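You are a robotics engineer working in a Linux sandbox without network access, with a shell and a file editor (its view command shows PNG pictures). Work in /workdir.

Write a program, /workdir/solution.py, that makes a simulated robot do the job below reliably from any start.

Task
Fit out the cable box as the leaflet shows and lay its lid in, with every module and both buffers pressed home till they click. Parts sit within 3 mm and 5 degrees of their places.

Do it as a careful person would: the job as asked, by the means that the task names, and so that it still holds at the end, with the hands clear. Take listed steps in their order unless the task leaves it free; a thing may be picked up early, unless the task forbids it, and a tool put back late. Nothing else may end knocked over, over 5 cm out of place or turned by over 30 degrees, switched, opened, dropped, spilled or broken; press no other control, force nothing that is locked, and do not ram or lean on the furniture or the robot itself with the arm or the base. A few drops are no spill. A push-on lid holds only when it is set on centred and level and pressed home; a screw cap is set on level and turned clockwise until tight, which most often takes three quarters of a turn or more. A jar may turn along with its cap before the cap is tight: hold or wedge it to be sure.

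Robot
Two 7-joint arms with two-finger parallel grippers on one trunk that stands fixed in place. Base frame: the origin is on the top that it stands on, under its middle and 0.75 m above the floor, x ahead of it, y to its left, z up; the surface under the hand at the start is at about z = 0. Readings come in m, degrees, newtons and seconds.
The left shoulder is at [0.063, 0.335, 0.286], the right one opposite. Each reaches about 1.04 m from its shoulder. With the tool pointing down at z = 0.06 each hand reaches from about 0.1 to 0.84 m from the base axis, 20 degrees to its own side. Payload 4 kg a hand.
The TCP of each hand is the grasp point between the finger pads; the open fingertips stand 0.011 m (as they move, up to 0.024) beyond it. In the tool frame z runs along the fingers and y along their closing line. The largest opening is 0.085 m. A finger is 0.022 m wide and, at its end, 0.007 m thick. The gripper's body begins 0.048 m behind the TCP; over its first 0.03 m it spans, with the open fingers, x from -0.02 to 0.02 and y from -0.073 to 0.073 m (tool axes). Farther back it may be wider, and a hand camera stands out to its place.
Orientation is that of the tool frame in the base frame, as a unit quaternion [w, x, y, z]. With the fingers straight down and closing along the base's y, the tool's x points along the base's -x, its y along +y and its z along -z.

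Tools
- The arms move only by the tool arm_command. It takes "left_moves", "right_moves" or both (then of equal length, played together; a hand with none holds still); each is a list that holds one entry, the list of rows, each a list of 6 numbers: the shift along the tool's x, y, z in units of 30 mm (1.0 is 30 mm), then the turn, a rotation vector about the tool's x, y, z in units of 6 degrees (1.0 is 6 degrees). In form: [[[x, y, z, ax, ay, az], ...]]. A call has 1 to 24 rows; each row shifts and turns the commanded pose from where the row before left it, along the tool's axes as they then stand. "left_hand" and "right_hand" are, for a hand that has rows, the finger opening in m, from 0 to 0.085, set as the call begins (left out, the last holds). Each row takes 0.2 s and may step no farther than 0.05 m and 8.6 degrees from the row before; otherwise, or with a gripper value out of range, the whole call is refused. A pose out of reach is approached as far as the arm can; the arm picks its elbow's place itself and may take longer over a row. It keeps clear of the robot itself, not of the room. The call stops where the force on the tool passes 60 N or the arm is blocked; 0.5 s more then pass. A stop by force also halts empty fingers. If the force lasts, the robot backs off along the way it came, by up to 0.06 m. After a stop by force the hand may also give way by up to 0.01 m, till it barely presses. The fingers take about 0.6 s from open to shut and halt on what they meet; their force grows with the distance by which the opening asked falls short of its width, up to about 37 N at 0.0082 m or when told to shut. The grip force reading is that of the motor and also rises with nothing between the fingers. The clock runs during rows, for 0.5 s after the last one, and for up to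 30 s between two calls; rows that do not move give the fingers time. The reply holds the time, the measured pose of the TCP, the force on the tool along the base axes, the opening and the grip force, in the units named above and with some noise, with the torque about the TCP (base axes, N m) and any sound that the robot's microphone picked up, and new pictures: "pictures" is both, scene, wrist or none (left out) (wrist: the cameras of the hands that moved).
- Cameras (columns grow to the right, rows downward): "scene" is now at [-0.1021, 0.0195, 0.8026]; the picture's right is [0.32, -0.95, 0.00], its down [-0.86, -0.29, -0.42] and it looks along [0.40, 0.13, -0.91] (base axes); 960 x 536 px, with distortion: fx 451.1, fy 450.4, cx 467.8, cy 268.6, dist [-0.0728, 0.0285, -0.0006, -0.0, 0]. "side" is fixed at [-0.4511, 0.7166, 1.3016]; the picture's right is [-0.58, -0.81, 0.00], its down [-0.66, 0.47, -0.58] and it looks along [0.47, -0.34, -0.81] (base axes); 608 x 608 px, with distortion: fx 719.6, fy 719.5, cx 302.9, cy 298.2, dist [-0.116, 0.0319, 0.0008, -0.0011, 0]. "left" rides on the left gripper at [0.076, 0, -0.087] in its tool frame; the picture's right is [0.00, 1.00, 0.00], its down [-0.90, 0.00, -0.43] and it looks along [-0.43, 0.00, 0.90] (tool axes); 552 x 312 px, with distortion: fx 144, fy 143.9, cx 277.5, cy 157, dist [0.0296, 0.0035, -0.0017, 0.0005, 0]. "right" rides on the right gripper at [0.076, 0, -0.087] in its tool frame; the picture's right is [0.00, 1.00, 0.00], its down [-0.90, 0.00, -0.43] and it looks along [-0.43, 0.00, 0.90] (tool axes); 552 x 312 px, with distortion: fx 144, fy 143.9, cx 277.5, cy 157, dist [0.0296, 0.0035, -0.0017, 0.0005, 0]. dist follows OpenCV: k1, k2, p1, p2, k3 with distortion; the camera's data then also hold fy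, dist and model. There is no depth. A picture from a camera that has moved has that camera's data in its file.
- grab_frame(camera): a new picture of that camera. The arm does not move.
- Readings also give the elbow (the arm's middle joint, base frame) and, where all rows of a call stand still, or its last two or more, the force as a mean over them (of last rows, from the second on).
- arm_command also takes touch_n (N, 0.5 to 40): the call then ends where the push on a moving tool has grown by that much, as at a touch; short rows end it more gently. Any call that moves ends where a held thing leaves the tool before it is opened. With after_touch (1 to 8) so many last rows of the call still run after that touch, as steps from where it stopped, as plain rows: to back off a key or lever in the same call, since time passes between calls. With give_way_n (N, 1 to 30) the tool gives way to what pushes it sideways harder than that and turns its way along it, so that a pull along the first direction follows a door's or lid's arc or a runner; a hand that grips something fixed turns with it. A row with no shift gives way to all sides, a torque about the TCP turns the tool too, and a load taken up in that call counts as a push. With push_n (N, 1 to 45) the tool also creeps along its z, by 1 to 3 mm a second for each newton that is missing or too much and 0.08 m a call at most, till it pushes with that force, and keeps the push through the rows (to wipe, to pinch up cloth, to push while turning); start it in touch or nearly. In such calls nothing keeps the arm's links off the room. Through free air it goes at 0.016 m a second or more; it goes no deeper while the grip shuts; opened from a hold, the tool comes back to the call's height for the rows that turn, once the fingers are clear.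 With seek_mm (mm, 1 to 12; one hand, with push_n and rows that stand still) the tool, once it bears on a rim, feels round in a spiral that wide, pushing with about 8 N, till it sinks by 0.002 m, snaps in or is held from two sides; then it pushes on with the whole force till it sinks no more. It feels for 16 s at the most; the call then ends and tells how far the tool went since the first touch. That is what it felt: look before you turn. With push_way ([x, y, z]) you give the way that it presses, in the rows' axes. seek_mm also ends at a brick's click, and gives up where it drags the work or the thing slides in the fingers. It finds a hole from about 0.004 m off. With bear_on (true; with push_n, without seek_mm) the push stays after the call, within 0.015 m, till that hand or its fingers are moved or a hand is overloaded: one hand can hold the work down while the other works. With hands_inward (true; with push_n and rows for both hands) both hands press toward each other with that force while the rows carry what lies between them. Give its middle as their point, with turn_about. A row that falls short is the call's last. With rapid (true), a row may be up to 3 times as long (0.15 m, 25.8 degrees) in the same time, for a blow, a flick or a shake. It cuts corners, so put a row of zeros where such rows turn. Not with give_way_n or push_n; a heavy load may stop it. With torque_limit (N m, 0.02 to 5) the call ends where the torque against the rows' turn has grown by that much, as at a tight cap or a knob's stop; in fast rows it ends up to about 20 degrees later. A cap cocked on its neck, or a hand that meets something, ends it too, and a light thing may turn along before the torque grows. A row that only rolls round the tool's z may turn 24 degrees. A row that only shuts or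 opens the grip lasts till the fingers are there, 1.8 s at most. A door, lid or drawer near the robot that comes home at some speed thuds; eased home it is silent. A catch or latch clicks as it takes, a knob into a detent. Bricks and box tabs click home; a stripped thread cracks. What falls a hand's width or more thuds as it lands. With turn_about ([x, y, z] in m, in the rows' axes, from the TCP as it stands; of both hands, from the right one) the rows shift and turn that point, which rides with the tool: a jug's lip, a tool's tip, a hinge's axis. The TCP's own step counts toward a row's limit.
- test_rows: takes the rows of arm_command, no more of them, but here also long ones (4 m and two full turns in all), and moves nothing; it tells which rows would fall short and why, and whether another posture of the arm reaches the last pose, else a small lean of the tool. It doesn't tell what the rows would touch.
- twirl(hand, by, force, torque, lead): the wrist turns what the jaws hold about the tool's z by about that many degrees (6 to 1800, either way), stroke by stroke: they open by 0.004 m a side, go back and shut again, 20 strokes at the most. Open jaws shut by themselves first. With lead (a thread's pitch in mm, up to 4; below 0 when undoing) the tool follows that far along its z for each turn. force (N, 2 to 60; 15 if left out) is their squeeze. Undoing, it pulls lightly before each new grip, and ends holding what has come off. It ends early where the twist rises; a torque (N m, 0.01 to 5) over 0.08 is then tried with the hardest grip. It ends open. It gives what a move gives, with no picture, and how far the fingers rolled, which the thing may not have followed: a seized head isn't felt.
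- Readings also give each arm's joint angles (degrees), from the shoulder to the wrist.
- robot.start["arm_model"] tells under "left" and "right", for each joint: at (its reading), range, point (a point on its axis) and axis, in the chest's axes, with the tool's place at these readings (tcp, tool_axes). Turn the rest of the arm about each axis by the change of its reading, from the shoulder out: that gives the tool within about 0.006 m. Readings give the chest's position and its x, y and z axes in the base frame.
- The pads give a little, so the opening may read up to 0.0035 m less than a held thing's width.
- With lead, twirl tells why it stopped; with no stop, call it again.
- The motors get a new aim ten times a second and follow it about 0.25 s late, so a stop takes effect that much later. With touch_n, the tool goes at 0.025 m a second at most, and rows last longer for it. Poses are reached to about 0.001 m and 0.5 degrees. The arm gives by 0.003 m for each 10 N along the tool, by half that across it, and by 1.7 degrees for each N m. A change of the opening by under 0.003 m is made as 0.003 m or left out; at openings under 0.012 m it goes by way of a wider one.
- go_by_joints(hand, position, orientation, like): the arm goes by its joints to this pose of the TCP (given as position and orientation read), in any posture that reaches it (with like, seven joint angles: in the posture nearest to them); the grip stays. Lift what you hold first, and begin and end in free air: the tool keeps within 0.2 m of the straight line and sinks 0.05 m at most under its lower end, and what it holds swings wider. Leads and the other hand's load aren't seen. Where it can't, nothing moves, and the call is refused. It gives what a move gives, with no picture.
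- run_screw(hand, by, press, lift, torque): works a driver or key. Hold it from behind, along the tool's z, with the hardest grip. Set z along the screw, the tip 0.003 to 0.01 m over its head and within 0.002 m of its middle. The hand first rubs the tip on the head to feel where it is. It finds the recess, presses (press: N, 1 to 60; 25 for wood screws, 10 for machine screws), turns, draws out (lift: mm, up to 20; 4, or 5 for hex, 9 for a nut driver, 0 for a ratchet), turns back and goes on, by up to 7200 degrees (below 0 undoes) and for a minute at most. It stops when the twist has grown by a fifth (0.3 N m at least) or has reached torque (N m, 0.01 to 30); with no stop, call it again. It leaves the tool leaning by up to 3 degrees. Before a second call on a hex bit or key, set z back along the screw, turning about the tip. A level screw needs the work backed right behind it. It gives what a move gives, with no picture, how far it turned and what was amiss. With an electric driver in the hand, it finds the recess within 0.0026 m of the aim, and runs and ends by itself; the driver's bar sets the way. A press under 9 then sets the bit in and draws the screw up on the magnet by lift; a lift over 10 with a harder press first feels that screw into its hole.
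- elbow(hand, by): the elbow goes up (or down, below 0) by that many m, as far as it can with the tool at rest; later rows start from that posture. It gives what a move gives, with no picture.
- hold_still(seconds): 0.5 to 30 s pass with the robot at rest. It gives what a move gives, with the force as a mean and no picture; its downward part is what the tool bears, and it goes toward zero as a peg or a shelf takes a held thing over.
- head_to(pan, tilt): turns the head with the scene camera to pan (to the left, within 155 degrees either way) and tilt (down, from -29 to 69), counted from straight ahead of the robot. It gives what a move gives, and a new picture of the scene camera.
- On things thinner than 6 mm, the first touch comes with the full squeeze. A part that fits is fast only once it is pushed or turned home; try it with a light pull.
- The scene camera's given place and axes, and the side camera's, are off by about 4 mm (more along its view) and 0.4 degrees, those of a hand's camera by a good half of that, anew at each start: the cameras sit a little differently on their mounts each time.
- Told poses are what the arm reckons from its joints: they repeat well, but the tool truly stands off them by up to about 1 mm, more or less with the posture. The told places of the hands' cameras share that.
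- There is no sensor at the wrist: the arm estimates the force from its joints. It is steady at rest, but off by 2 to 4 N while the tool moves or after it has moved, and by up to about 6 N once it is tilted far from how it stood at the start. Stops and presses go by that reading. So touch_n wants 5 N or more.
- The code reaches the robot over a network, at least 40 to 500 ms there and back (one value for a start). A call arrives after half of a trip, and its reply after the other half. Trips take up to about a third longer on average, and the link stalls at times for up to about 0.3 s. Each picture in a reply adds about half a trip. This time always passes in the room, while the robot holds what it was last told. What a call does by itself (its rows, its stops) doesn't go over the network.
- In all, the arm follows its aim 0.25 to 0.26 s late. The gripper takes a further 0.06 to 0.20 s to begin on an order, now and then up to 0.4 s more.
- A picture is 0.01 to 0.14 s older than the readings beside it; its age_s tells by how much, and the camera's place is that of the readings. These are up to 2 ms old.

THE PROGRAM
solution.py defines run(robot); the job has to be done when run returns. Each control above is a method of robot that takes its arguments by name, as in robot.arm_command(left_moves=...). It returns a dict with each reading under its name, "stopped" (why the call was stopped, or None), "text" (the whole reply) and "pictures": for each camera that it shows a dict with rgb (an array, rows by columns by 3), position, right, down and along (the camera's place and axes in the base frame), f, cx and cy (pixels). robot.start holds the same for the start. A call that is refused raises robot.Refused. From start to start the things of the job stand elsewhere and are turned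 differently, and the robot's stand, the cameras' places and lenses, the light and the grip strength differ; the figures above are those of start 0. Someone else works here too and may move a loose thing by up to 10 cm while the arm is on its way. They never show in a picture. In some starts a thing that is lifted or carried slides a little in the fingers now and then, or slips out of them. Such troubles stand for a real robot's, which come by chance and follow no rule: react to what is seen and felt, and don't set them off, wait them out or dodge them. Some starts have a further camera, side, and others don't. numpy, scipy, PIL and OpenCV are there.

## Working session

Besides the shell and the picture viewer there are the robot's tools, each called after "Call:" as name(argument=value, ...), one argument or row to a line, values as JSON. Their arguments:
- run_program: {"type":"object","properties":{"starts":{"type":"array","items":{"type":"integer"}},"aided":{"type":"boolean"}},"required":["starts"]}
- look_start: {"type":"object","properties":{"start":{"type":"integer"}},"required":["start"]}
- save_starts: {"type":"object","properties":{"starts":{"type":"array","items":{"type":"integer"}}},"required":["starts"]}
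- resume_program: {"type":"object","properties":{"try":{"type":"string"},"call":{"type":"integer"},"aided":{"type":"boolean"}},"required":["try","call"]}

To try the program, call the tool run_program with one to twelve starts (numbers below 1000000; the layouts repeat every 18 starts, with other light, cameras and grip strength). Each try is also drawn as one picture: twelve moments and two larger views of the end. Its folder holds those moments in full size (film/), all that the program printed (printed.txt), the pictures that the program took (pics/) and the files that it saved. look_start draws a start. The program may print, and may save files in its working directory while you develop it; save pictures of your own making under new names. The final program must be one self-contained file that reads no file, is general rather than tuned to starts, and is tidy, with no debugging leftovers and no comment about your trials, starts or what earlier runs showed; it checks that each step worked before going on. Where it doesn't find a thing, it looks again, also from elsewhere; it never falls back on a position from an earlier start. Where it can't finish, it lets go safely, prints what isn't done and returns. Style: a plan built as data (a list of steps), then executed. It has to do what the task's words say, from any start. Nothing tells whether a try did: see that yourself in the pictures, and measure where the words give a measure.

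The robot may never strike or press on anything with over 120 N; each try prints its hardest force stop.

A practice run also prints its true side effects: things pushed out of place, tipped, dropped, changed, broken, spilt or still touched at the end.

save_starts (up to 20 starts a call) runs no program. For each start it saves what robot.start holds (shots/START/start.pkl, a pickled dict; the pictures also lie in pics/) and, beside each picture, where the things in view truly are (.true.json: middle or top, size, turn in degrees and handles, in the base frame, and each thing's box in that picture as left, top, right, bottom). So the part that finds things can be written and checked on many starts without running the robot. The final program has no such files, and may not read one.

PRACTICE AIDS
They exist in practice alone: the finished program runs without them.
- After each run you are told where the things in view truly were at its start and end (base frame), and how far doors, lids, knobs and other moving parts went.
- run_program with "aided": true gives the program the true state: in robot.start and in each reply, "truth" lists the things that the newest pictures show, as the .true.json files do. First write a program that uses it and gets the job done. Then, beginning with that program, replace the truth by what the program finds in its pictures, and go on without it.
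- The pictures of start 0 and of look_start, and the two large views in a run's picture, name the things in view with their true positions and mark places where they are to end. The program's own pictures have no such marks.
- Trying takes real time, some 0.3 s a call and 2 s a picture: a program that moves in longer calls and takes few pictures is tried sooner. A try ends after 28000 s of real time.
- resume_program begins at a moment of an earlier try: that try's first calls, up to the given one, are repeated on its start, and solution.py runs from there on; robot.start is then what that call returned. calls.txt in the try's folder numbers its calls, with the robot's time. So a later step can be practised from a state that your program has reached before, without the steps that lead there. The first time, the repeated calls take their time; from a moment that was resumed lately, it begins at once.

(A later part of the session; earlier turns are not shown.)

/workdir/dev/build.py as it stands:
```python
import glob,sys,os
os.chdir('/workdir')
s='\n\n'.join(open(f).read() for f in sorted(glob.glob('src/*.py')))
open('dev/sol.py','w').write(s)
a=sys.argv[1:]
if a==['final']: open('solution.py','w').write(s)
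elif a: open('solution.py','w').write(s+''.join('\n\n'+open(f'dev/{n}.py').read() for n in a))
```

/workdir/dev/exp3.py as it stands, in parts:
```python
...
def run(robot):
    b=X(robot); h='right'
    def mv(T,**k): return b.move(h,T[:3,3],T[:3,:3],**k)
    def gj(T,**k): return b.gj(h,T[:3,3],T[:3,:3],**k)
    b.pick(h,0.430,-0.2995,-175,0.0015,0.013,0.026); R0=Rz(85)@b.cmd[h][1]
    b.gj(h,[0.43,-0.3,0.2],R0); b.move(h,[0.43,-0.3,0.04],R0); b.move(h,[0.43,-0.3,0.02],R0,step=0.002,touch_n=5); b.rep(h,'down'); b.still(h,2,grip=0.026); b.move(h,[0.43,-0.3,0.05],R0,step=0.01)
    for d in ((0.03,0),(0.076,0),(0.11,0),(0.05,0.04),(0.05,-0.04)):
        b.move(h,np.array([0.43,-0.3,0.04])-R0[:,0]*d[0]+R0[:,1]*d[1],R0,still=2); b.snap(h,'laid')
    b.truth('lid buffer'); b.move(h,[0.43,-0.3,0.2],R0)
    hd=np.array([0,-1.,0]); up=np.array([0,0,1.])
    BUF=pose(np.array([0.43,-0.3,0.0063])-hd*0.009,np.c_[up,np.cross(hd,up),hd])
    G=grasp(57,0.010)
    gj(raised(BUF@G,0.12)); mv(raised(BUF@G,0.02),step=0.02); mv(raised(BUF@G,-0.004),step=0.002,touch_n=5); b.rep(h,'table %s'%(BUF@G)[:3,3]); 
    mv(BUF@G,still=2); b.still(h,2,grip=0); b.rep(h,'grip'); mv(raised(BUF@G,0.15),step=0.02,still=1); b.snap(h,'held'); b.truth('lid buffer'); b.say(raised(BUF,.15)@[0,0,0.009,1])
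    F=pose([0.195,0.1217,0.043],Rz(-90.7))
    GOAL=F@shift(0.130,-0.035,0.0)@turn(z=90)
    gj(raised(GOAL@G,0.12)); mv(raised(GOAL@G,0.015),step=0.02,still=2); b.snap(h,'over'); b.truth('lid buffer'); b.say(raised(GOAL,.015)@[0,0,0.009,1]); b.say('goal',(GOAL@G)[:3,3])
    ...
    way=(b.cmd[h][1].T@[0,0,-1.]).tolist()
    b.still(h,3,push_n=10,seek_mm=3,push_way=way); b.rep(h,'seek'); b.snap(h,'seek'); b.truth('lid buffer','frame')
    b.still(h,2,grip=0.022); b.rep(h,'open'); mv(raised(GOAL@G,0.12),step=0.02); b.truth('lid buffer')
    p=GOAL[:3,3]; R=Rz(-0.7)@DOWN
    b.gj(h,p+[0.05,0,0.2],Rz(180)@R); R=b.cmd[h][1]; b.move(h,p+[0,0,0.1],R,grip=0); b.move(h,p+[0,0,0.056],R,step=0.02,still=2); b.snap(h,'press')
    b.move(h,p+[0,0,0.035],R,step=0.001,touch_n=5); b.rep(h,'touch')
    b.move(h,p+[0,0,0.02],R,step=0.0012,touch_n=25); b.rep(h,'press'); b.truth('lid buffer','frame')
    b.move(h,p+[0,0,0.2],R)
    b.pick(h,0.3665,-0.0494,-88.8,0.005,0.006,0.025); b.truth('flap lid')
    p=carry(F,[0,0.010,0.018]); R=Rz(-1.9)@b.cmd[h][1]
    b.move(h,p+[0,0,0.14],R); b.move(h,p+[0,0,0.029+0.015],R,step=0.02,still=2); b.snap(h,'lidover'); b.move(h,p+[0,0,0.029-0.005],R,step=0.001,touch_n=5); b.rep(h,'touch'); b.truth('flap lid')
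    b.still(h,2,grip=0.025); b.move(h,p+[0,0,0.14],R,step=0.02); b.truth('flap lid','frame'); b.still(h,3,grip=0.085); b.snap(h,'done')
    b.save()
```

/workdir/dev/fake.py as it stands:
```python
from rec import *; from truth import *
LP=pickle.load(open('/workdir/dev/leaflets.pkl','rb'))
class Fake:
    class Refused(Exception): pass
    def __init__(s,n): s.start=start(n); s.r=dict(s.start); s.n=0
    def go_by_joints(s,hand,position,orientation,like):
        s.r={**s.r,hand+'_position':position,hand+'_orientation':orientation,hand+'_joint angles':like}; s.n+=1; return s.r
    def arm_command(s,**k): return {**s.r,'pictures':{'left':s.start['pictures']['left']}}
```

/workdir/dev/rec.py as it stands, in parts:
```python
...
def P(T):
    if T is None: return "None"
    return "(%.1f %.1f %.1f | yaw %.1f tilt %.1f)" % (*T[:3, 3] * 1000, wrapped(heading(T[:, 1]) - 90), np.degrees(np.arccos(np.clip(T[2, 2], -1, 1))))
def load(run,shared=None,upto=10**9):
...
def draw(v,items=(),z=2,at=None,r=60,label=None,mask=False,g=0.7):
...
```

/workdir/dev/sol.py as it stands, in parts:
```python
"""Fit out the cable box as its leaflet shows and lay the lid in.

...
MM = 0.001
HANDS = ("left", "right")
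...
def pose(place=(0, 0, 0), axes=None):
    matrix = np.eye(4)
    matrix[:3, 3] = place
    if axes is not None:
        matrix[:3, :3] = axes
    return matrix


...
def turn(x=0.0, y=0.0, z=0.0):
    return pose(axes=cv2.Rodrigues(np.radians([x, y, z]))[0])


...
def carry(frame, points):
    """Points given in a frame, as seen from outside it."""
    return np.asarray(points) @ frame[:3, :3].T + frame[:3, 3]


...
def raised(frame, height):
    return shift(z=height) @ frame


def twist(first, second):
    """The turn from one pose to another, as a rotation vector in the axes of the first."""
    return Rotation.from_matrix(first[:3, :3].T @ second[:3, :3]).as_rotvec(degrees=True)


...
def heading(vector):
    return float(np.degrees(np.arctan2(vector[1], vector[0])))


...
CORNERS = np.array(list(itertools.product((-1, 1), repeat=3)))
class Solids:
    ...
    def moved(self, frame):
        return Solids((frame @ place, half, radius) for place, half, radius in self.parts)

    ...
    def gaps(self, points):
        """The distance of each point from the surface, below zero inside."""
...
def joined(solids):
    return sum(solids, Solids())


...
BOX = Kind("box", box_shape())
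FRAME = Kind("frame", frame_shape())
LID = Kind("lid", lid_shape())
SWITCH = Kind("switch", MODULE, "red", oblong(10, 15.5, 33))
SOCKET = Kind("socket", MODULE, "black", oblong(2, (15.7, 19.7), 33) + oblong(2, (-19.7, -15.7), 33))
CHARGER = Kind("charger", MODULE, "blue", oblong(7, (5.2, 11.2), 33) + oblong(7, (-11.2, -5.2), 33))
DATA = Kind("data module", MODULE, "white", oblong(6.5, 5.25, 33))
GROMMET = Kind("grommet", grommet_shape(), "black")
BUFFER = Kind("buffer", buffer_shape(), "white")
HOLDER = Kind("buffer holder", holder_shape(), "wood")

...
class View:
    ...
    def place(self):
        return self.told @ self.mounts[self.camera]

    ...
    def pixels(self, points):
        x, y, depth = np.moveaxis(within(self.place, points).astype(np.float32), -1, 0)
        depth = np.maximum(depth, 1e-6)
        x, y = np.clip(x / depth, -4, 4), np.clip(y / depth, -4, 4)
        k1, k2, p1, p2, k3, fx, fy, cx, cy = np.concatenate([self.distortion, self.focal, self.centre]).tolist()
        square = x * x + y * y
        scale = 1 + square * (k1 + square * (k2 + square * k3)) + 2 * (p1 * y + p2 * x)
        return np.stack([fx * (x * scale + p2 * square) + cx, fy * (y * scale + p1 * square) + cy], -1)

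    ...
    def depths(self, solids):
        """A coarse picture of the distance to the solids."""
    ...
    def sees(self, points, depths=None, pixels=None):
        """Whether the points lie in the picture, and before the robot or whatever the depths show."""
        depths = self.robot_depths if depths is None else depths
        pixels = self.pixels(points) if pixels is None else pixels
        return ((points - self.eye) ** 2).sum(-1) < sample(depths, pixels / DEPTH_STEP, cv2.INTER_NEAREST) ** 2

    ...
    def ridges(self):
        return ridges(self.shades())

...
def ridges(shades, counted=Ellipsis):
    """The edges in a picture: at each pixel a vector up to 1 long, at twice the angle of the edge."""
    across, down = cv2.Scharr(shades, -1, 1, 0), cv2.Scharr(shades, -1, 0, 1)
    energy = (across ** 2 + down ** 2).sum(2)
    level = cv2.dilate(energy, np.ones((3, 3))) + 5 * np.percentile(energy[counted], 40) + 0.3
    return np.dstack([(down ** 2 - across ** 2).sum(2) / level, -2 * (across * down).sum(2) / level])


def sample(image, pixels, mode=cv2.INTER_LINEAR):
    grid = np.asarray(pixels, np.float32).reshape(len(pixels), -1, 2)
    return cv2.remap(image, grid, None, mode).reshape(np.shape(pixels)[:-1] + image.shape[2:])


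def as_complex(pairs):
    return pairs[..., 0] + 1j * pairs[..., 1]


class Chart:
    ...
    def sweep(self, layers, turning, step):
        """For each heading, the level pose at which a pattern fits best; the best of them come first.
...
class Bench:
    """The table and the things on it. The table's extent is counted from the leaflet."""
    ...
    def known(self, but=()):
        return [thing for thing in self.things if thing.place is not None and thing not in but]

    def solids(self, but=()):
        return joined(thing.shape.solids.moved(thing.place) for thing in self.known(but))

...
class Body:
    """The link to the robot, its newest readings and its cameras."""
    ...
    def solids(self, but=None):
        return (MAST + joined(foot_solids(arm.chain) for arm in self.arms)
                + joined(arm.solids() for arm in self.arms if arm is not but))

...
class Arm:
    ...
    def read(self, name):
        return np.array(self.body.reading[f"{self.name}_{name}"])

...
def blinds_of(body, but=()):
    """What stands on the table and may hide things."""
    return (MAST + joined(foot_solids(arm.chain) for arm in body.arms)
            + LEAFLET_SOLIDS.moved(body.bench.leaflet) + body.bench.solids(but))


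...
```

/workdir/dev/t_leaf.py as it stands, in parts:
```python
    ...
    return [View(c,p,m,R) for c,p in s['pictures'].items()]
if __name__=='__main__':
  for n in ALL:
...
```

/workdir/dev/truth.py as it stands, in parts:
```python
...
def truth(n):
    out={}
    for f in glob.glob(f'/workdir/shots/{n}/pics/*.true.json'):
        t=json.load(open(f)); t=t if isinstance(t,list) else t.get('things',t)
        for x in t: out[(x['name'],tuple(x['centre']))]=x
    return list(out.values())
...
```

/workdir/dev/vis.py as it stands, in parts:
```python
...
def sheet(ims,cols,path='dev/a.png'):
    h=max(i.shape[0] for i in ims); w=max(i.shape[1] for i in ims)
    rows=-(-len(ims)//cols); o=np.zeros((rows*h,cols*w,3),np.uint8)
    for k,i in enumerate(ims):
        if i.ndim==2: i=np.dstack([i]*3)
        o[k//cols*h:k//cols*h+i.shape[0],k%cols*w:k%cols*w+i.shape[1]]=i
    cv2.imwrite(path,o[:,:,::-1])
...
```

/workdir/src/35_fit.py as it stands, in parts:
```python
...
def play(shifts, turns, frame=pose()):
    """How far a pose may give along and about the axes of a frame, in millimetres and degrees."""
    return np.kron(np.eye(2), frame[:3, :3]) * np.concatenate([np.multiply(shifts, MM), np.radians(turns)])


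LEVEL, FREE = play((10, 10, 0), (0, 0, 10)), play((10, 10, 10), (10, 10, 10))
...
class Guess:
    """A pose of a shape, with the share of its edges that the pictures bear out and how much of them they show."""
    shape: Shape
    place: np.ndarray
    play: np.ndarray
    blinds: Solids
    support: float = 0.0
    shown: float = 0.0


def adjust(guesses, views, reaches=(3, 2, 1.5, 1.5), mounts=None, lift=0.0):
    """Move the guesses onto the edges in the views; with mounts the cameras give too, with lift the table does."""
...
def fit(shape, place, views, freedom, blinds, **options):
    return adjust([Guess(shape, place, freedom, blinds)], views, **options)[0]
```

```bash
cd /workdir && cat > src/62_search.py <<'E'
# ---------------------------------------------------------------- finding things in views

def ramp(values, low, high):
    return np.clip((values - low) / (high - low), 0, 1)


def tinted(colour, tints):
    """From 0 to 1, how well tints, the logarithms of colours over the table's, go with a colour's name."""
    red, green, blue = np.moveaxis(tints, -1, 0)
    if colour == "red":
        return ramp(red - green, 0.35, 0.6)
    if colour == "blue":
        return ramp(blue - red, 0.35, 0.6)
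    if colour == "wood":
        return ramp(red - blue, 0.2, 0.35) * ramp(red - green, 0.55, 0.4)
    plain = ramp(np.abs(red - blue), 0.45, 0.3)
    return plain * (ramp(green, -0.4, -0.85) if colour == "black" else ramp(green, -0.95, -0.6))


class Evidence:
    """Views, with what is known to stand in them, against which many poses of a part are scored at once."""

    def __init__(self, bench, views, blinds):
        self.bench, self.blinds, self.depths, self.tints = bench, blinds, {}, {}
        table = bench.chart(0.015, 0.03).points(bench.height)
        for view in views:
            self.depths[view] = np.minimum(view.robot_depths, view.depths(blinds) + 2 * MM)
            bare = table[view.sees(table, self.depths[view])]
            if len(bare) > 5:
                shades = view.shades()
                self.tints[view] = shades - np.percentile(sample(shades, view.pixels(bare)), 60, axis=0).astype("f")
        self.views = list(self.tints)

    def nearest(self, point, count):
        """The views that show a point most finely."""
        points = point + CORNERS * 8 * MM
        shares = {view: view.sees(points, self.depths[view]).mean() for view in self.views}
        return sorted((view for view in self.views if shares[view] >= 0.5),
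                      key=lambda view: view.grain(point) / shares[view])[:count]

    def laid(self, chart, height, read):
        """The mean over the views of what `read` makes of their tints, laid on a chart at a height over the table."""
        points, total, weight = chart.points(self.bench.height + height), 0, 0.3
        for view in self.views:
            pixels = view.pixels(points)
            seen = view.sees(points, self.depths[view], pixels)
            if seen.any():
                share = seen * np.minimum(2.5 * MM / view.grain(points), 1) ** 2
                total, weight = total + share * read(view, sample(self.tints[view], pixels), seen), weight + share
        return total / weight + np.zeros(points.shape[:2])

    def scores(self, kind, places, views, tolerance):
        edges, sights, showing = kind.shape.sketch
        usable = np.flatnonzero(showing.mean(0) > 0.02)[:36 if tolerance > 3 * MM else 180]
        axes, origins = places[:, :3, :3].transpose(0, 2, 1), places[:, None, :3, 3]
        points, ways = edges[usable, 0] @ axes + origins, edges[usable, 1] @ axes * MM
        skin = (0.75 * edges[:20, 0] + 0.25 * kind.shape.middle) @ axes + origins
        total = 0
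        for view in views:
            grain = view.grain(origins[0, 0])
            blur = max(tolerance / grain - 0.5, 0.1)
            field = cv2.GaussianBlur(view.ridges, (0, 0), blur) * np.float32(np.hypot(1, blur))
            eyes = ((view.eye - origins) @ places[:, :3, :3])[:, 0] - kind.shape.middle
            pixels = view.pixels(points)
            along = as_complex(view.pixels(points + ways) - pixels)
            lengths = np.abs(along) * showing[(eyes @ sights.T).argmax(1)][:, usable]
            shown = lengths * view.sees(points, self.depths[view] + 4 * MM, pixels)
            match = (as_complex(sample(field, pixels)) * along.conj() / (along + 1e-6)).real
            score = (shown * np.clip(match, -0.3, 1)).sum(1) / (0.7 * shown.sum(1) + 0.3 * lengths.sum(1) + 1e-6)
            if kind.colour:
                pixels = view.pixels(skin)
                seen = view.sees(skin, self.depths[view], pixels)
                agreeing = (seen * tinted(kind.colour, sample(self.tints[view], pixels))).sum(1) / (seen.sum(1) + 0.5)
                score = score * (0.2 + 0.8 * agreeing ** 2)
            total = total + score
        return total / len(views)

    def hunt(self, kind, seeds, freedom, views, tolerance):
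        """Narrow many rough poses down to the one that fits best."""
        random = np.random.default_rng(0)
        shape, places = kind.shape, np.array(seeds)
        free = np.abs(freedom).sum(1) > 0
        while True:
            scores = self.scores(kind, places, views, tolerance)
            places = places[np.argsort(-scores)[:8 * free.sum()]]
            if tolerance < MM:
                break
            tolerance *= 0.65 if free.sum() < 6 else 0.8
            copies = np.repeat(places, 4 * free.sum(), 0)
            changes = random.normal(size=(len(copies), 6)) * free * tolerance
            middles = copies[:, :3, :3] @ shape.middle + copies[:, :3, 3] + changes[:, :3]
            copies[:, :3, :3] = Rotation.from_rotvec(changes[:, 3:] / shape.radius).as_matrix() @ copies[:, :3, :3]
            copies[:, :3, 3] = middles - copies[:, :3, :3] @ shape.middle
            places = np.concatenate([places, copies])
        guess = fit(shape, places[0], views, freedom, self.blinds, reaches=(2, 1.5, 1.5))
        guess.score = self.scores(kind, guess.place[None], views, MM)[0]
        return guess

    def resting(self, kind, spot):
        """The best pose of a small part that lies on the table at about this spot, on whichever face."""
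        views = self.nearest(spot, 3)
        if not views:
            return None
        step = kind.shape.radius / 4.5
        seeds = np.array([pose((spot[0] + x * step, spot[1] + y * step, self.bench.height)) @ turn(z=yaw)
                          for x, y in itertools.product(range(-2, 3), repeat=2) for yaw in range(0, 360, 15)])
        guesses = [self.hunt(kind, seeds @ rest, LEVEL, views, 0.6 * step) for rest in kind.shape.rests]
        self.all = guesses
        return max(guesses, key=lambda guess: guess.score)

    def spots(self, kind):
        """Places on the table where a small part of this kind may lie, the likeliest first."""
        def cue(view, tints, seen):
            if kind.colour != "white":
                return tinted(kind.colour, tints)
            grey, near = tints.mean(2), np.ones((5, 5), np.uint8)
            alone = cv2.erode((seen * tinted("white", tints)).astype("f"), near) if kind is BUFFER else 1
            return alone * ramp(cv2.dilate(grey, near) - cv2.erode(grey, near), 0.08, 0.35)

        chart, size = self.bench.chart(3 * MM, 0.01), kind.shape.radius / (3 * MM)
        height = carry(kind.shape.rests[0], kind.shape.middle)[2] * 1.3
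        points = chart.points(self.bench.height + height)
        cues = self.laid(chart, height, cue) * (self.blinds.gaps(points - (0, 0, height / 2)) > height / 2 + 2 * MM)
        blobs = cv2.GaussianBlur(cues, (0, 0), size / 3) - 0.8 * cv2.GaussianBlur(cues, (0, 0), size * 1.5)
        peaks = (blobs == ndimage.maximum_filter(blobs, int(size) + 3)) & (blobs > 0.06)
        self.peak = np.sort(blobs[peaks])[::-1]
        return points[peaks][np.argsort(-blobs[peaks])]

    def large(self, kind, freedom):
        """The best pose on the table of the box, the frame or the lid."""
        chart, edges = self.bench.chart(4 * MM), kind.shape.edges
        edges = edges[(np.abs(edges[:, 1, 2]) < 0.5) & kind.shape.showing(np.array([0, 0, 9]), edges)]
        levels = np.round(edges[:, 0, 2] / 0.02)
        layers = []
        for level in np.unique(levels):
            points, ways, _ = edges[levels == level].transpose(1, 0, 2)
            field = self.laid(chart, points[:, 2].mean(), lambda view, tints, seen: as_complex(ridges(tints, seen)))
            layers.append((ndimage.gaussian_filter(field, 0.7), points, as_complex(ways) ** 2))
        best = raised(chart.sweep(layers, 2, 3)[0], self.bench.height)
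        views = sorted(self.views, key=lambda view: -view.sees(carry(best, edges[:, 0])).mean() / view.grain(best[:3, 3]))
        guesses = [self.hunt(kind, [best @ turn(z=flip)] * 40, freedom, views[:5], 6 * MM) for flip in (0, 180)]
        self.all = guesses
        return max(guesses, key=lambda guess: guess.support)
E
sed -i 's/^    shown: float = 0.0$/    shown: float = 0.0\n    score: float = 0.0/' src/35_fit.py
python dev/build.py && cd dev && cat > t_detect.py <<'E'
from fake import *
import time,sys
def near_truth(T,name,p):
    c=[x for x in T if name in x['name'] and (name not in('lid','buffer','box') or x['name'] in('flap lid','lid buffer','cable box')) and not(name=='lid' and 'buffer' in x['name'])]
    if not c: return ''
    x=min(c,key=lambda x:np.linalg.norm(p-x['centre'])); return '%s yaw %s'%(((p-x['centre'])*1000).round().astype(int).tolist(),x['yaw'])
if __name__=='__main__':
  for n in map(int,sys.argv[1:]):
    b=Bench([BOX,FRAME,LID,SWITCH,CHARGER,HOLDER,SOCKET,SOCKET,GROMMET,GROMMET,DATA,BUFFER,BUFFER]); V=load(f'start{n}',b.mounts); b.leaflet=V[-1].meta['leaflet']; body=Body(Fake(n%18),b); T=truth(n%18); V=V[:-2]
    print('start',n)
    for th in b.things:
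        t=time.time(); E=Evidence(b,V,blinds_of(body)); k=th.kind
        if k.colour is None:
            g=E.large(k,play((10,10,10),(0,0,10)) if k is BOX else LEVEL); info=[(round(x.support,2),round(x.score,2)) for x in E.all]
            if k is BOX: b.height=g.place[2,3]
        else:
            S=E.spots(k); gs=[]; info=[]
            for s,pk in zip(S[:4],E.peak):
                x=E.resting(k,s)
                if x: gs.append(x); info.append('%.2f:'%pk+','.join('%.0f'%(y.score*100) for y in E.all))
            g=max(gs,key=lambda g:g.score)
        th.place=g.place
        print(' ',k.name[:6],P(g.place),'sup %.2f'%g.support,near_truth(T,k.name.replace('buffer h','h'),th.middle),*[str(i).replace('np.float64','').replace('np.float32','') for i in info],'%.1fs'%(time.time()-t))
        if k is LID or th is b.things[-1]:
            t=time.time(); gs=adjust([Guess(x.shape,x.place,LEVEL,blinds_of(body,[x])) for x in b.known()],V,(3,3,2,1.5,1.5),b.mounts,5*MM)
            for x,g in zip(b.known(),gs): x.place=g.place
            b.height=gs[0].place[2,3]; print('  BA h %.1f'%(b.height*1000),[round(float(g.support),2) for g in gs],{c:np.r_[m[:3,3]*1000,twist(pose(),m)].round(1).tolist() for c,m in b.mounts.items() if c in HANDS},'%.1fs'%(time.time()-t))
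E
python t_detect.py 108 111
```

```text
start 108
  box (193.5 121.4 -5.0 | yaw -90.5 tilt 0.0) sup 0.54 [-2, 0, -5] yaw -90.0 ((0.54), (0.4)) ((0.27), (0.2)) 1.8s
  frame (343.6 356.1 -5.0 | yaw -89.2 tilt 0.0) sup 0.54 [-5, -3, -5] yaw -89.0 ((0.54), (0.35)) ((0.43), (0.3)) 1.4s
  lid (184.9 120.5 -5.0 | yaw 89.4 tilt 0.0) sup 0.48 [-181, 170, -5] yaw -89.0 ((0.48), (0.29)) ((0.42), (0.28)) 1.1s
  BA h -1.7 [0.74, 0.59, 0.43] {'right': [-4.2, -1.2, 0.9, -0.4, 0.8, 0.0], 'left': [0.7, 1.0, -7.0, 0.1, 0.2, 0.2]} 0.7s
  switch (165.3 -106.0 -1.7 | yaw -169.5 tilt 0.0) sup 0.78 [-1, -2, -1] yaw 101.0 0.73:52,27,26,35 0.8s
  charge (142.0 -213.1 -1.7 | yaw -128.4 tilt 0.0) sup 0.80 [-2, -1, -1] yaw -127.0 0.54:37,14,17,25 0.8s
  buffer (220.8 423.2 -1.7 | yaw 91.1 tilt 0.0) sup 0.93 [-1, -3, -2] yaw -89.0 0.56:51,29 0.8s
  socket (188.0 -297.3 -1.7 | yaw -113.4 tilt 0.0) sup 0.76 [-1, -2, -1] yaw 66.0 0.73:40,16,21,30 0.67:39,17,20,27 0.51:7,10,10,10 0.49:24,14,15,22 1.8s
  socket (265.5 -88.1 -1.7 | yaw -128.6 tilt 0.0) sup 0.92 [-2, -1, -1] yaw -129.0 0.67:39,17,20,26 0.51:7,10,10,10 0.49:24,14,15,22 0.47:22,8,5,21 1.5s
  gromme (499.5 -19.1 4.1 | yaw 124.0 tilt 90.0) sup 0.21 [500, -319, -11] yaw 19.0 0.60:30,15,21,25 0.59:22,35,16,21 0.58:27,35,22,26 0.52:13,12,11,14 1.3s
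  gromme (477.7 347.4 4.1 | yaw -126.2 tilt 90.0) sup 0.20 [100, -295, -11] yaw 25.0 0.60:30,15,21,25 0.58:27,35,22,26 0.52:13,12,11,14 0.52:7,24,8,13 1.5s
  data m (47.6 154.9 -1.7 | yaw 86.6 tilt 0.0) sup 0.73 [0, -1, -1] yaw 176.0 0.69:9,7,11,9 0.64:44,15,19,32 0.55:6,8,9,6 0.52:7,6,7,10 1.9s
  buffer (-122.9 -429.5 4.3 | yaw 19.1 tilt 90.0) sup 0.33 [-216, -576, -2] yaw -175.0 0.60:12,1 0.57:8,4 0.54:11,3 0.53:7,4 1.1s
  buffer (-51.6 -427.9 4.3 | yaw 19.0 tilt 90.0) sup 0.31 [-145, -574, -2] yaw -175.0 0.64:11,4 0.57:8,4 0.54:11,3 0.53:7,4 1.1s
  BA h -1.8 [0.86, 0.78, 0.29, 0.83, 0.85, 0.88, 0.85, 0.78, 0.29, 0.18, 0.75, 0.27, 0.29] {'right': [1.3, -0.8, 3.6, -0.1, -0.1, 0.1], 'left': [-1.4, -0.5, -3.9, -0.2, -0.1, 0.2]} 1.4s
start 111
  box (201.4 -133.9 -7.7 | yaw -46.2 tilt 0.0) sup 0.60 [-2, 1, 1] yaw -46.0 ((0.6), (0.39)) ((0.32), (0.16)) 1.7s
  frame (219.2 110.6 -7.7 | yaw -53.3 tilt 0.0) sup 0.57 [-4, 3, 1] yaw -54.0 ((0.57), (0.37)) ((0.47), (0.31)) 1.2s
  lid (436.1 -167.1 -7.7 | yaw -50.1 tilt 0.0) sup 0.62 [-1, 0, 1] yaw -50.0 ((0.62), (0.44)) ((0.62), (0.4)) 1.1s
  BA h -11.4 [0.84, 0.74, 0.75] {'right': [1.8, 0.3, -0.1, 0.2, 0.2, 0.0], 'left': [-0.9, 0.2, -3.0, -0.0, -0.0, 0.1]} 0.8s
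  switch (408.4 -422.1 -11.4 | yaw 175.9 tilt 0.0) sup 0.90 [-1, -1, -2] yaw 176.0 0.75:51,19,21,33 0.8s
  charge (138.8 -259.5 -11.4 | yaw 46.2 tilt 0.0) sup 0.80 [4, 4, -2] yaw -134.0 0.73:43,16,20,27 0.8s
  buffer (74.4 101.9 -11.4 | yaw 130.4 tilt 0.0) sup 0.81 [6, 5, -2] yaw -50.0 0.61:44,21 0.7s
  socket (215.0 -474.6 -11.4 | yaw -157.9 tilt 0.0) sup 0.83 [-2, -1, -2] yaw 23.0 0.75:47,12,14,31 0.67:22,17,11,18 0.65:47,16,21,28 0.59:18,14,14,17 1.6s
  socket (336.8 -322.5 -11.4 | yaw 15.6 tilt 0.0) sup 0.75 [-1, -1, -2] yaw -164.0 0.75:47,13,14,31 0.67:22,17,11,18 0.59:18,14,14,17 0.48:5,9,7,6 1.6s
  gromme (316.9 216.5 -5.6 | yaw -77.6 tilt 90.0) sup 0.24 [310, 315, -12] yaw -96.0 0.67:21,34,19,22 0.65:25,27,18,24 0.61:30,10,21,27 0.60:28,7,21,24 1.5s
  gromme (15.1 -109.4 -11.4 | yaw -96.2 tilt 0.0) sup 0.78 [5, 4, -2] yaw -96.0 0.65:25,27,18,24 0.61:30,10,21,27 0.60:28,7,21,24 0.46:14,12,12,12 1.6s
  data m (187.8 -351.9 -11.4 | yaw -54.5 tilt 0.0) sup 0.79 [-1, 0, -2] yaw -54.0 0.64:6,9,7,8 0.56:17,11,8,12 0.54:19,15,11,18 0.51:45,14,15,25 1.8s
  buffer (-61.0 216.0 -5.5 | yaw -48.3 tilt 90.0) sup 0.56 [2, 8, -2] yaw -157.0 0.64:20,19 0.63:22,20 0.56:13,9 0.56:17,7 1.0s
  buffer (-35.6 138.7 -5.5 | yaw -15.2 tilt 90.0) sup 0.71 [0, 7, -2] yaw 168.0 0.64:20,19 0.56:13,9 0.56:17,7 0.55:16,8 1.1s
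  BA h -13.2 [0.89, 0.71, 0.75, 0.88, 0.88, 0.57, 0.8, 0.81, 0.24, 0.9, 0.75, 0.41, 0.48] {'right': [1.5, -0.5, 1.5, 0.2, 0.3, 0.0], 'left': [-1.3, -0.7, -1.2, 0.0, -0.0, 0.1]} 1.5s
```

```bash
cd /workdir/dev && cat >> t_detect.py <<'E'
    pickle.dump(([(x.kind.name,x.place) for x in b.known()],dict(b.mounts),b.height),open(f'det{n}.pkl','wb'))
E
cat >> rec.py <<'E'
KINDS={k.name:k for k in (BOX,FRAME,LID,SWITCH,CHARGER,HOLDER,SOCKET,GROMMET,DATA,BUFFER)}
E
python t_detect.py 111 >/dev/null; python - <<'E'
from rec import *
th,m,h=pickle.load(open('det111.pkl','rb')); V=load('start111',defaultdict(pose,m))
it=[(KINDS[n].shape,p) for n,p in th]
print({c:np.r_[x[:3,3]*1000,twist(pose(),x)].round(1).tolist() for c,x in m.items()})
vis.sheet([draw(V[i],it,z=2)[:420,100:1050] for i in (6,7,8,9,12,17)],2,'a.png')
E
```

```text
{'scene': [10.6, -1.8, -9.6, -0.2, -0.1, 0.8], 'right': [1.5, -0.5, 1.5, 0.2, 0.3, 0.0], 'left': [-1.3, -0.7, -1.2, 0.0, -0.0, 0.1], 'side': [0.1, 2.4, 1.6, -0.2, 0.1, 0.0]}
```

View /workdir/dev/a.png

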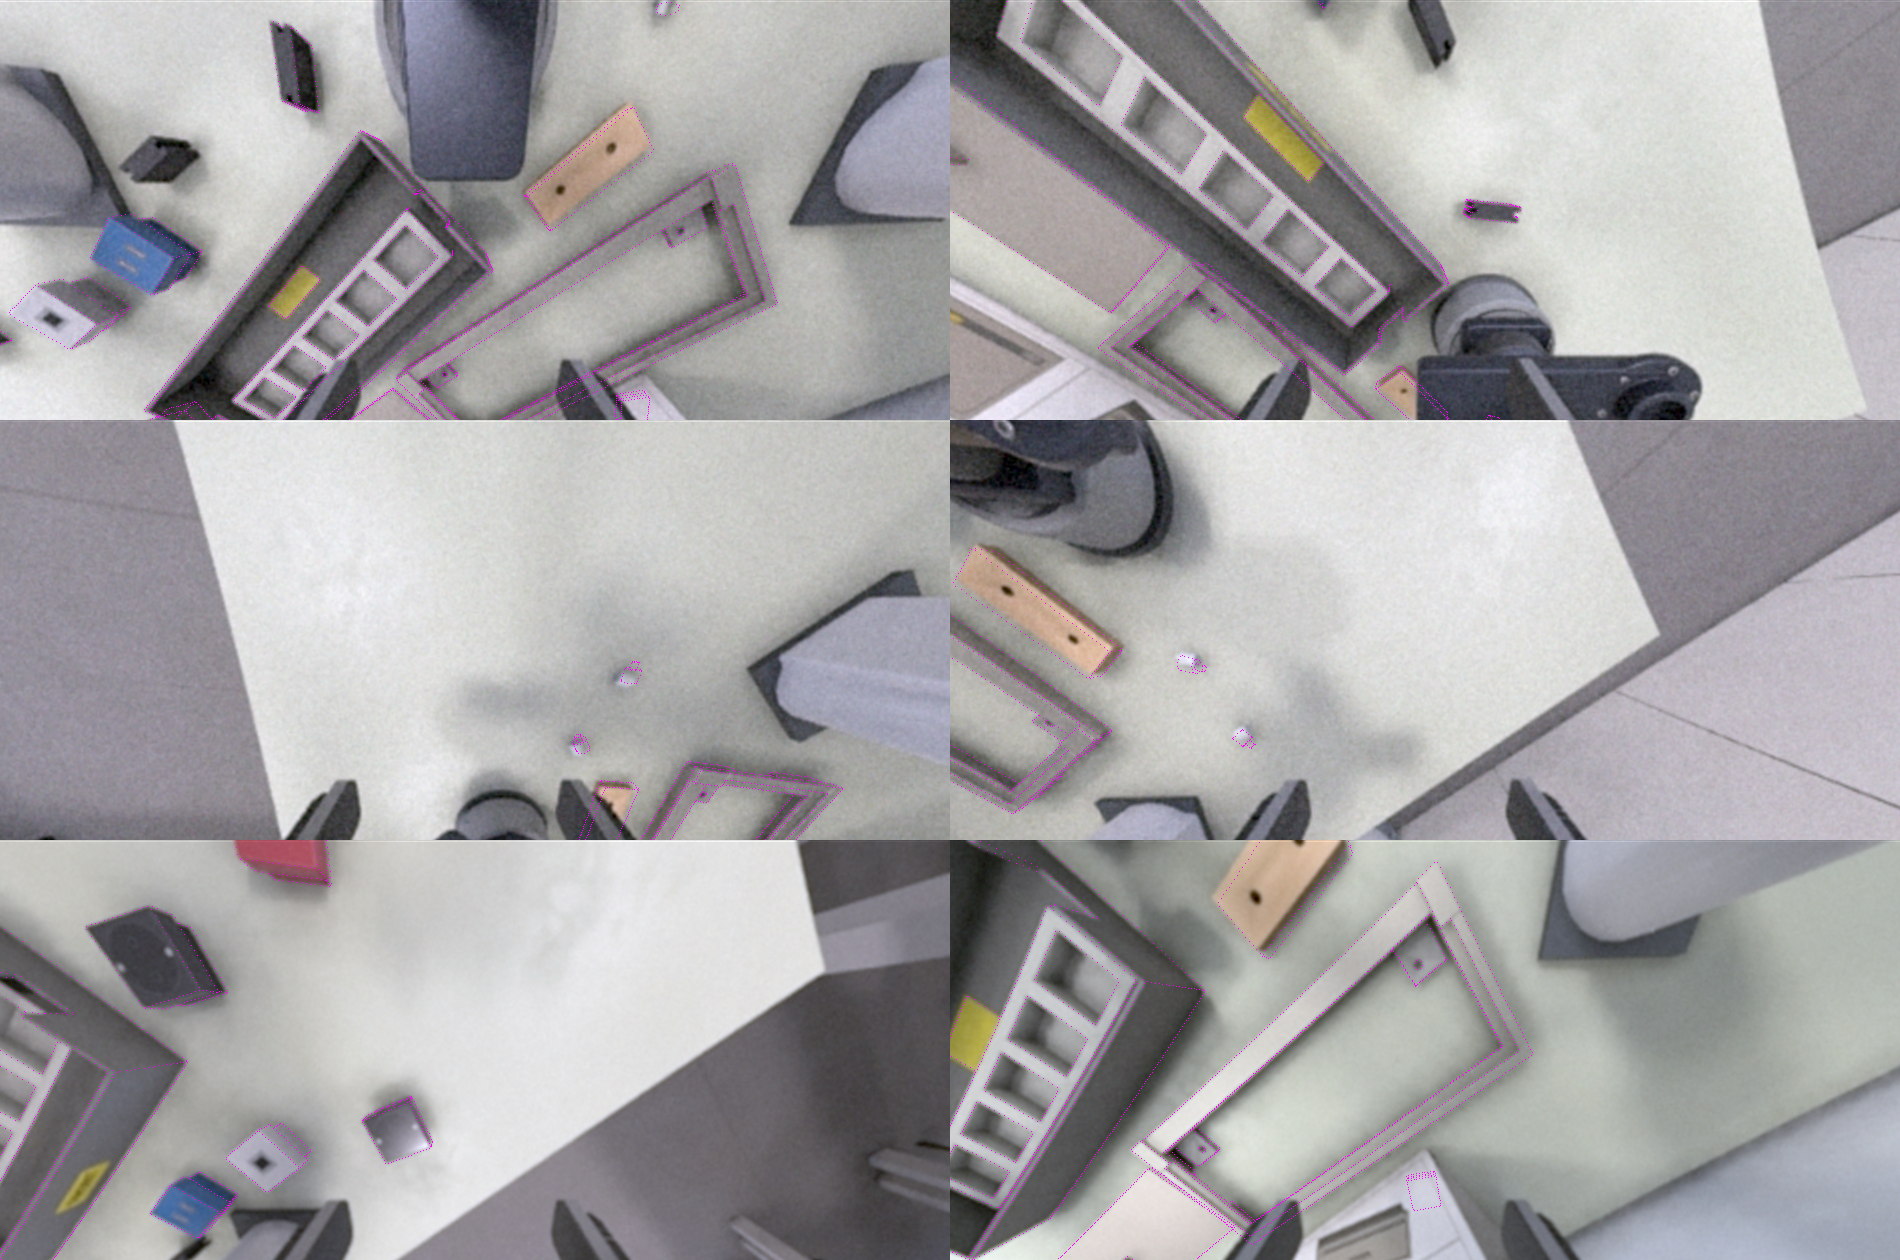

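```bash
cd /workdir/dev && python - <<'E'
from t_detect import *
for n in (111,):
    th,m,h=pickle.load(open(f'det{n}.pkl','rb')); V=load(f'start{n}',defaultdict(pose)); T=truth(n%18)
    for v in V[:-2]:
        o=[]
        for name,p in th:
            k=KINDS[name]
            if k is BUFFER: continue
            p=p.copy(); p[2,3]=-0.009
            g=fit(k.shape,p,[v],LEVEL,joined(KINDS[a].shape.solids.moved(q) for a,q in th if a!=name),reaches=(5,4,3,2,1.5,1.5))
            if g.shown>30 and g.support>0.65: o.append(name[:3]+near_truth(T,name.replace('buffer h','h'),carry(g.place,k.shape.middle)).split(' yaw')[0].rsplit(',',1)[0]+']')
        print(v.number,v.camera,(v.eye*1000).round().astype(int),round(heading(v.place[:,1])),' '.join(o).replace(', ',','))
E
grep -A1 -B2 "view [6-9] " ../runs/013_start111/log.txt | grep -v view | cut -c1-210 | head -9
```

```text
0 scene [-570  195  664] 155 box[4,7] fra[4,7] swi[4,8] cha[3,6] buf[3,7] soc[4,8]
1 right [ 349 -506  341] 0 box[2,-6] lid[0,-10] soc[1,-5]
2 left [300 -20 328] 0 box[2,3] lid[0,1] swi[-1,6] soc[0,5]
3 side [   57 -1282   844] -100 box[-1,4] fra[-2,6] lid[-1,4] swi[-1,3] cha[-3,4] soc[-3,3] soc[-2,4] dat[-3,4]
4 scene [-570  195  664] 155 box[4,7] fra[4,7] swi[4,8] cha[3,6] buf[3,7] soc[4,8]
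5 side [   57 -1282   844] -100 box[-1,4] fra[-1,6] lid[-1,4] swi[-1,3] cha[-3,4] soc[-3,3] soc[-2,4] dat[-3,4]
6 left [ 73  -4 255] 0 box[0,2] fra[1,-3] cha[0,5] buf[1,-2] soc[-1,6] gro[3,3]
7 left [  80 -138  256] 90 box[-3,1] fra[-5,-1] lid[-8,0]
8 left [-216  141  255] -45 
9 left [-220   80  256] 90 buf[-6,1]
10 left [-205  267  256] -45 
11 right [ 285 -469  256] -135 cha[-2,0] soc[-3,1] dat[-2,0]
12 right [ 308 -522  256] 180 box[0,1] swi[-2,0] cha[0,1] soc[0,2] soc[-2,0] dat[0,1]
13 right [ 514 -348  256] 180 box[-1,3] fra[1,3] lid[-1,0] swi[0,4] soc[-1,2]
14 right [ 634 -226  256] -90 box[0,0] swi[-2,0] soc[-5,0] soc[-3,0] dat[-4,0]
15 right [ 710 -302  256] -180 lid[2,1]
16 right [ 699 -122  256] -135 box[-3,3] fra[-1,2] lid[-1,2] buf[-4,4]
17 right [153 180 256] 0 box[0,-2] fra[1,-3] lid[-5,0] buf[1,-1]
18 right [294 361 256] -135 fra[-1,3] lid[-6,8] swi[-7,13] buf[0,3]
19 right [294 361 256] -135 fra[-1,3] lid[-6,7] swi[-7,13] buf[0,3]
   c5 t10 cpu2 go_ {'hand': 'left', 'like': [75.0, 16.0, 0.0, 117.0, -0.0, 48.0, 105.0]} (148.4 -4.3 169.5 | yaw -0.1 tilt 0.1) q [71, 16, -5, 117, 2, 48, 103] F [0.4, 1.1, -2.7] w85.2   
   c6 t11 cpu2 arm {'left_moves': 1, 'pictures': 'wrist'} (148.9 -4.7 169.4 | yaw 0.0 tilt 0.0) q [71, 16, -5, 116, 2, 48, 103] F [0.5, 1.1, -2.4] w85.2   
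   c7 t17 cpu2 go_ {'hand': 'left', 'like': [87.0, 21.0, 0.0, 109.0, -0.0, 51.0, 3.0]} (80.4 -62.3 170.3 | yaw -269.8 tilt 0.2) q [86, 21, 0, 108, 0, 51, 3] F [1.4, 1.9, -2.7] w85.2   
   c8 t18 cpu2 arm {'left_moves': 1, 'pictures': 'wrist'} (80.5 -62.3 170.3 | yaw -269.8 tilt 0.2) q [86, 21, 0, 108, 0, 51, 3] F [1.5, 1.8, -2.8] w85.2   
   c9 t20 cpu2 go_ {'hand': 'left', 'like': [86.0, -8.0, 0.0, 130.0, 0.0, 58.0, 3.0]} (72.6 123.1 226.2 | yaw -269.5 tilt 0.1) q [83, -8, -3, 130, 0, 58, 4] F [1.3, -0.9, -0.9] w85.2   
--
   c11 t28 cpu2 go_ {'hand': 'left', 'like': [132.0, 14.0, 0.0, 119.0, -0.0, 47.0, 93.0]} (-162.3 86.7 169.1 | yaw -45.0 tilt 0.3) q [127, 14, -6, 119, 2, 47, 90] F [0.6, 0.9, -1.0] w85.2   
   c12 t29 cpu2 arm {'left_moves': 1, 'pictures': 'wrist'} (-161.9 86.9 169.5 | yaw -45.0 tilt 0.2) q [127, 14, -6, 119, 2, 47, 90] F [0.5, 0.8, -0.9] w85.2   
   c13 t37 cpu2 go_ {'hand': 'left', 'like': [148.0, 14.0, 0.0, 119.0, 0.0, 47.0, -58.0]} (-220.3 155.7 169.8 | yaw -269.9 tilt 0.3) q [146, 14, -2, 119, 1, 47, -59] F [0.0, -0.1, -0.7] w85.2   
```

```bash
cd /workdir/dev && cat > t_ba.py <<'E'
from t_detect import *
for n in map(int,sys.argv[1:]):
    b=Bench([BOX,FRAME]); V=load(f'start{n}',b.mounts); b.leaflet=V[-1].meta['leaflet']; body=Body(Fake(n%18),b); T=truth(n%18); V=[v for v in V[:-2] if v.number>3 or v.camera in HANDS]
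    for th in b.things:
        g=Evidence(b,V,blinds_of(body)).large(th.kind,play((10,10,10),(0,0,10)) if th.kind is BOX else LEVEL); th.place=g.place; b.height=g.place[2,3]
    print(n)
    for rs in ((6,5,4),(4,3,3),(2,2,2),(2,1.5,1.5),(1.5,1.5,1.5)):
        gs=adjust([Guess(x.shape,x.place,LEVEL,blinds_of(body,[x])) for x in b.known()],V,rs,b.mounts,5*MM)
        for x,g in zip(b.known(),gs): x.place=g.place
        print(' ',[(near_truth(T,x.kind.name,x.middle).split(' y')[0],round(float(g.support),2)) for x,g in zip(b.things,gs)],*[c[:2]+str(np.r_[m[:3,3]*1000,twist(pose(),m)].round(1).tolist()).replace(', ',' ') for c,m in sorted(b.mounts.items())])
E
python t_ba.py 108 111 113
```

```text
108
  [('[0, 0, -3]', 0.82), ('[0, -1, -3]', 0.73)] le[-1.1 -0.9 -2.6 -0.2 -0.2 0.1] ri[1.2 -1.4 4.4 -0.2 -0.1 0.1] sc[1.9 -0.3 3.0 0.1 -0.4 -0.1] si[-0.9 0.2 -4.4 -0.3 0.0 1.3]
  [('[0, 0, -3]', 0.85), ('[0, -1, -3]', 0.78)] le[-1.1 -0.8 -2.8 -0.2 -0.2 0.1] ri[1.3 -1.1 4.3 -0.1 -0.1 0.1] sc[2.4 -0.4 3.7 0.1 -0.4 -0.1] si[-0.4 0.4 -3.8 -0.4 0.1 0.5]
  [('[0, 0, -3]', 0.87), ('[0, -1, -3]', 0.81)] le[-1.1 -0.6 -2.8 -0.2 -0.2 0.1] ri[1.4 -1.1 4.4 -0.1 -0.1 0.1] sc[2.9 -0.6 3.9 0.1 -0.4 -0.1] si[-0.2 0.4 -2.9 -0.4 0.1 0.1]
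  [('[0, 0, -3]', 0.87), ('[0, -1, -3]', 0.82)] le[-1.1 -0.6 -2.8 -0.2 -0.2 0.1] ri[1.4 -1.1 4.4 -0.1 -0.1 0.1] sc[3.5 -0.6 4.0 0.1 -0.4 -0.1] si[-0.1 0.3 -2.3 -0.4 0.1 0.1]
  [('[0, 0, -3]', 0.87), ('[0, -1, -3]', 0.82)] le[-1.1 -0.6 -2.7 -0.2 -0.2 0.1] ri[1.4 -1.1 4.5 -0.1 -0.1 0.1] sc[3.9 -0.7 4.0 0.1 -0.5 -0.1] si[0.0 0.2 -1.8 -0.4 0.1 0.1]
111
  [('[0, 0, -3]', 0.81), ('[0, 0, -3]', 0.6)] le[-0.6 -0.2 -2.8 -0.0 -0.1 0.1] ri[1.9 0.2 0.3 0.3 0.2 -0.0] sc[3.6 1.4 -0.9 -0.1 0.3 0.0] si[-0.5 0.4 -0.8 -0.2 0.1 0.1]
  [('[0, 0, -3]', 0.87), ('[0, 0, -3]', 0.73)] le[-0.8 -0.1 -2.9 -0.0 -0.1 0.1] ri[2.0 0.1 0.1 0.2 0.2 -0.0] sc[3.1 0.9 0.1 -0.1 0.3 0.0] si[-0.8 0.3 -1.7 -0.2 0.1 0.1]
  [('[0, 0, -3]', 0.89), ('[0, 0, -3]', 0.76)] le[-0.8 -0.0 -2.8 -0.0 -0.1 0.1] ri[2.1 0.2 0.3 0.2 0.2 -0.0] sc[2.8 0.4 0.4 -0.1 0.3 0.0] si[-1.1 0.2 -2.4 -0.2 0.1 0.1]
  [('[0, 0, -3]', 0.89), ('[0, 0, -3]', 0.76)] le[-0.8 -0.0 -2.7 -0.0 -0.1 0.1] ri[2.0 0.2 0.4 0.2 0.2 -0.0] sc[2.8 0.2 0.5 -0.1 0.3 0.0] si[-1.2 0.0 -2.8 -0.2 0.1 0.1]
  [('[0, 0, -3]', 0.89), ('[0, 0, -3]', 0.76)] le[-0.8 -0.0 -2.7 -0.0 -0.1 0.1] ri[2.0 0.2 0.4 0.2 0.2 -0.0] sc[2.8 0.1 0.5 -0.1 0.3 0.0] si[-1.4 -0.2 -3.2 -0.2 0.1 0.1]
113
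  [('[0, 0, -2]', 0.87), ('[0, 0, -2]', 0.77)] le[0.3 0.7 0.7 0.2 -0.1 -0.3] ri[2.1 -2.1 0.2 0.2 0.3 0.1] sc[0.3 0.9 -1.7 -0.3 -0.1 -0.0] si[2.0 -0.4 -0.5 0.0 0.1 -0.1]
  [('[0, 0, -2]', 0.91), ('[0, 0, -2]', 0.81)] le[0.4 0.7 0.8 0.2 -0.1 -0.3] ri[2.0 -2.2 0.3 0.1 0.3 0.1] sc[-0.0 0.7 -1.3 -0.3 -0.0 -0.1] si[3.0 -0.5 -0.8 0.0 0.0 -0.1]
  [('[0, 0, -2]', 0.93), ('[0, 0, -2]', 0.83)] le[0.4 0.6 0.8 0.2 -0.1 -0.3] ri[1.9 -2.2 0.4 0.1 0.3 0.1] sc[0.1 0.7 -1.0 -0.3 -0.0 -0.1] si[3.6 -0.6 -0.9 0.0 0.0 -0.1]
  [('[0, 0, -2]', 0.93), ('[0, 0, -2]', 0.83)] le[0.4 0.5 0.9 0.2 -0.1 -0.3] ri[1.9 -2.3 0.4 0.1 0.3 0.1] sc[0.4 0.7 -0.7 -0.3 -0.0 -0.0] si[3.9 -0.6 -0.8 0.0 -0.0 -0.0]
  [('[0, 0, -2]', 0.93), ('[0, 0, -2]', 0.83)] le[0.4 0.5 0.9 0.2 -0.1 -0.3] ri[1.9 -2.3 0.4 0.1 0.3 0.1] sc[0.7 0.7 -0.7 -0.3 -0.1 -0.0] si[4.2 -0.6 -0.8 0.0 -0.0 -0.0]
```

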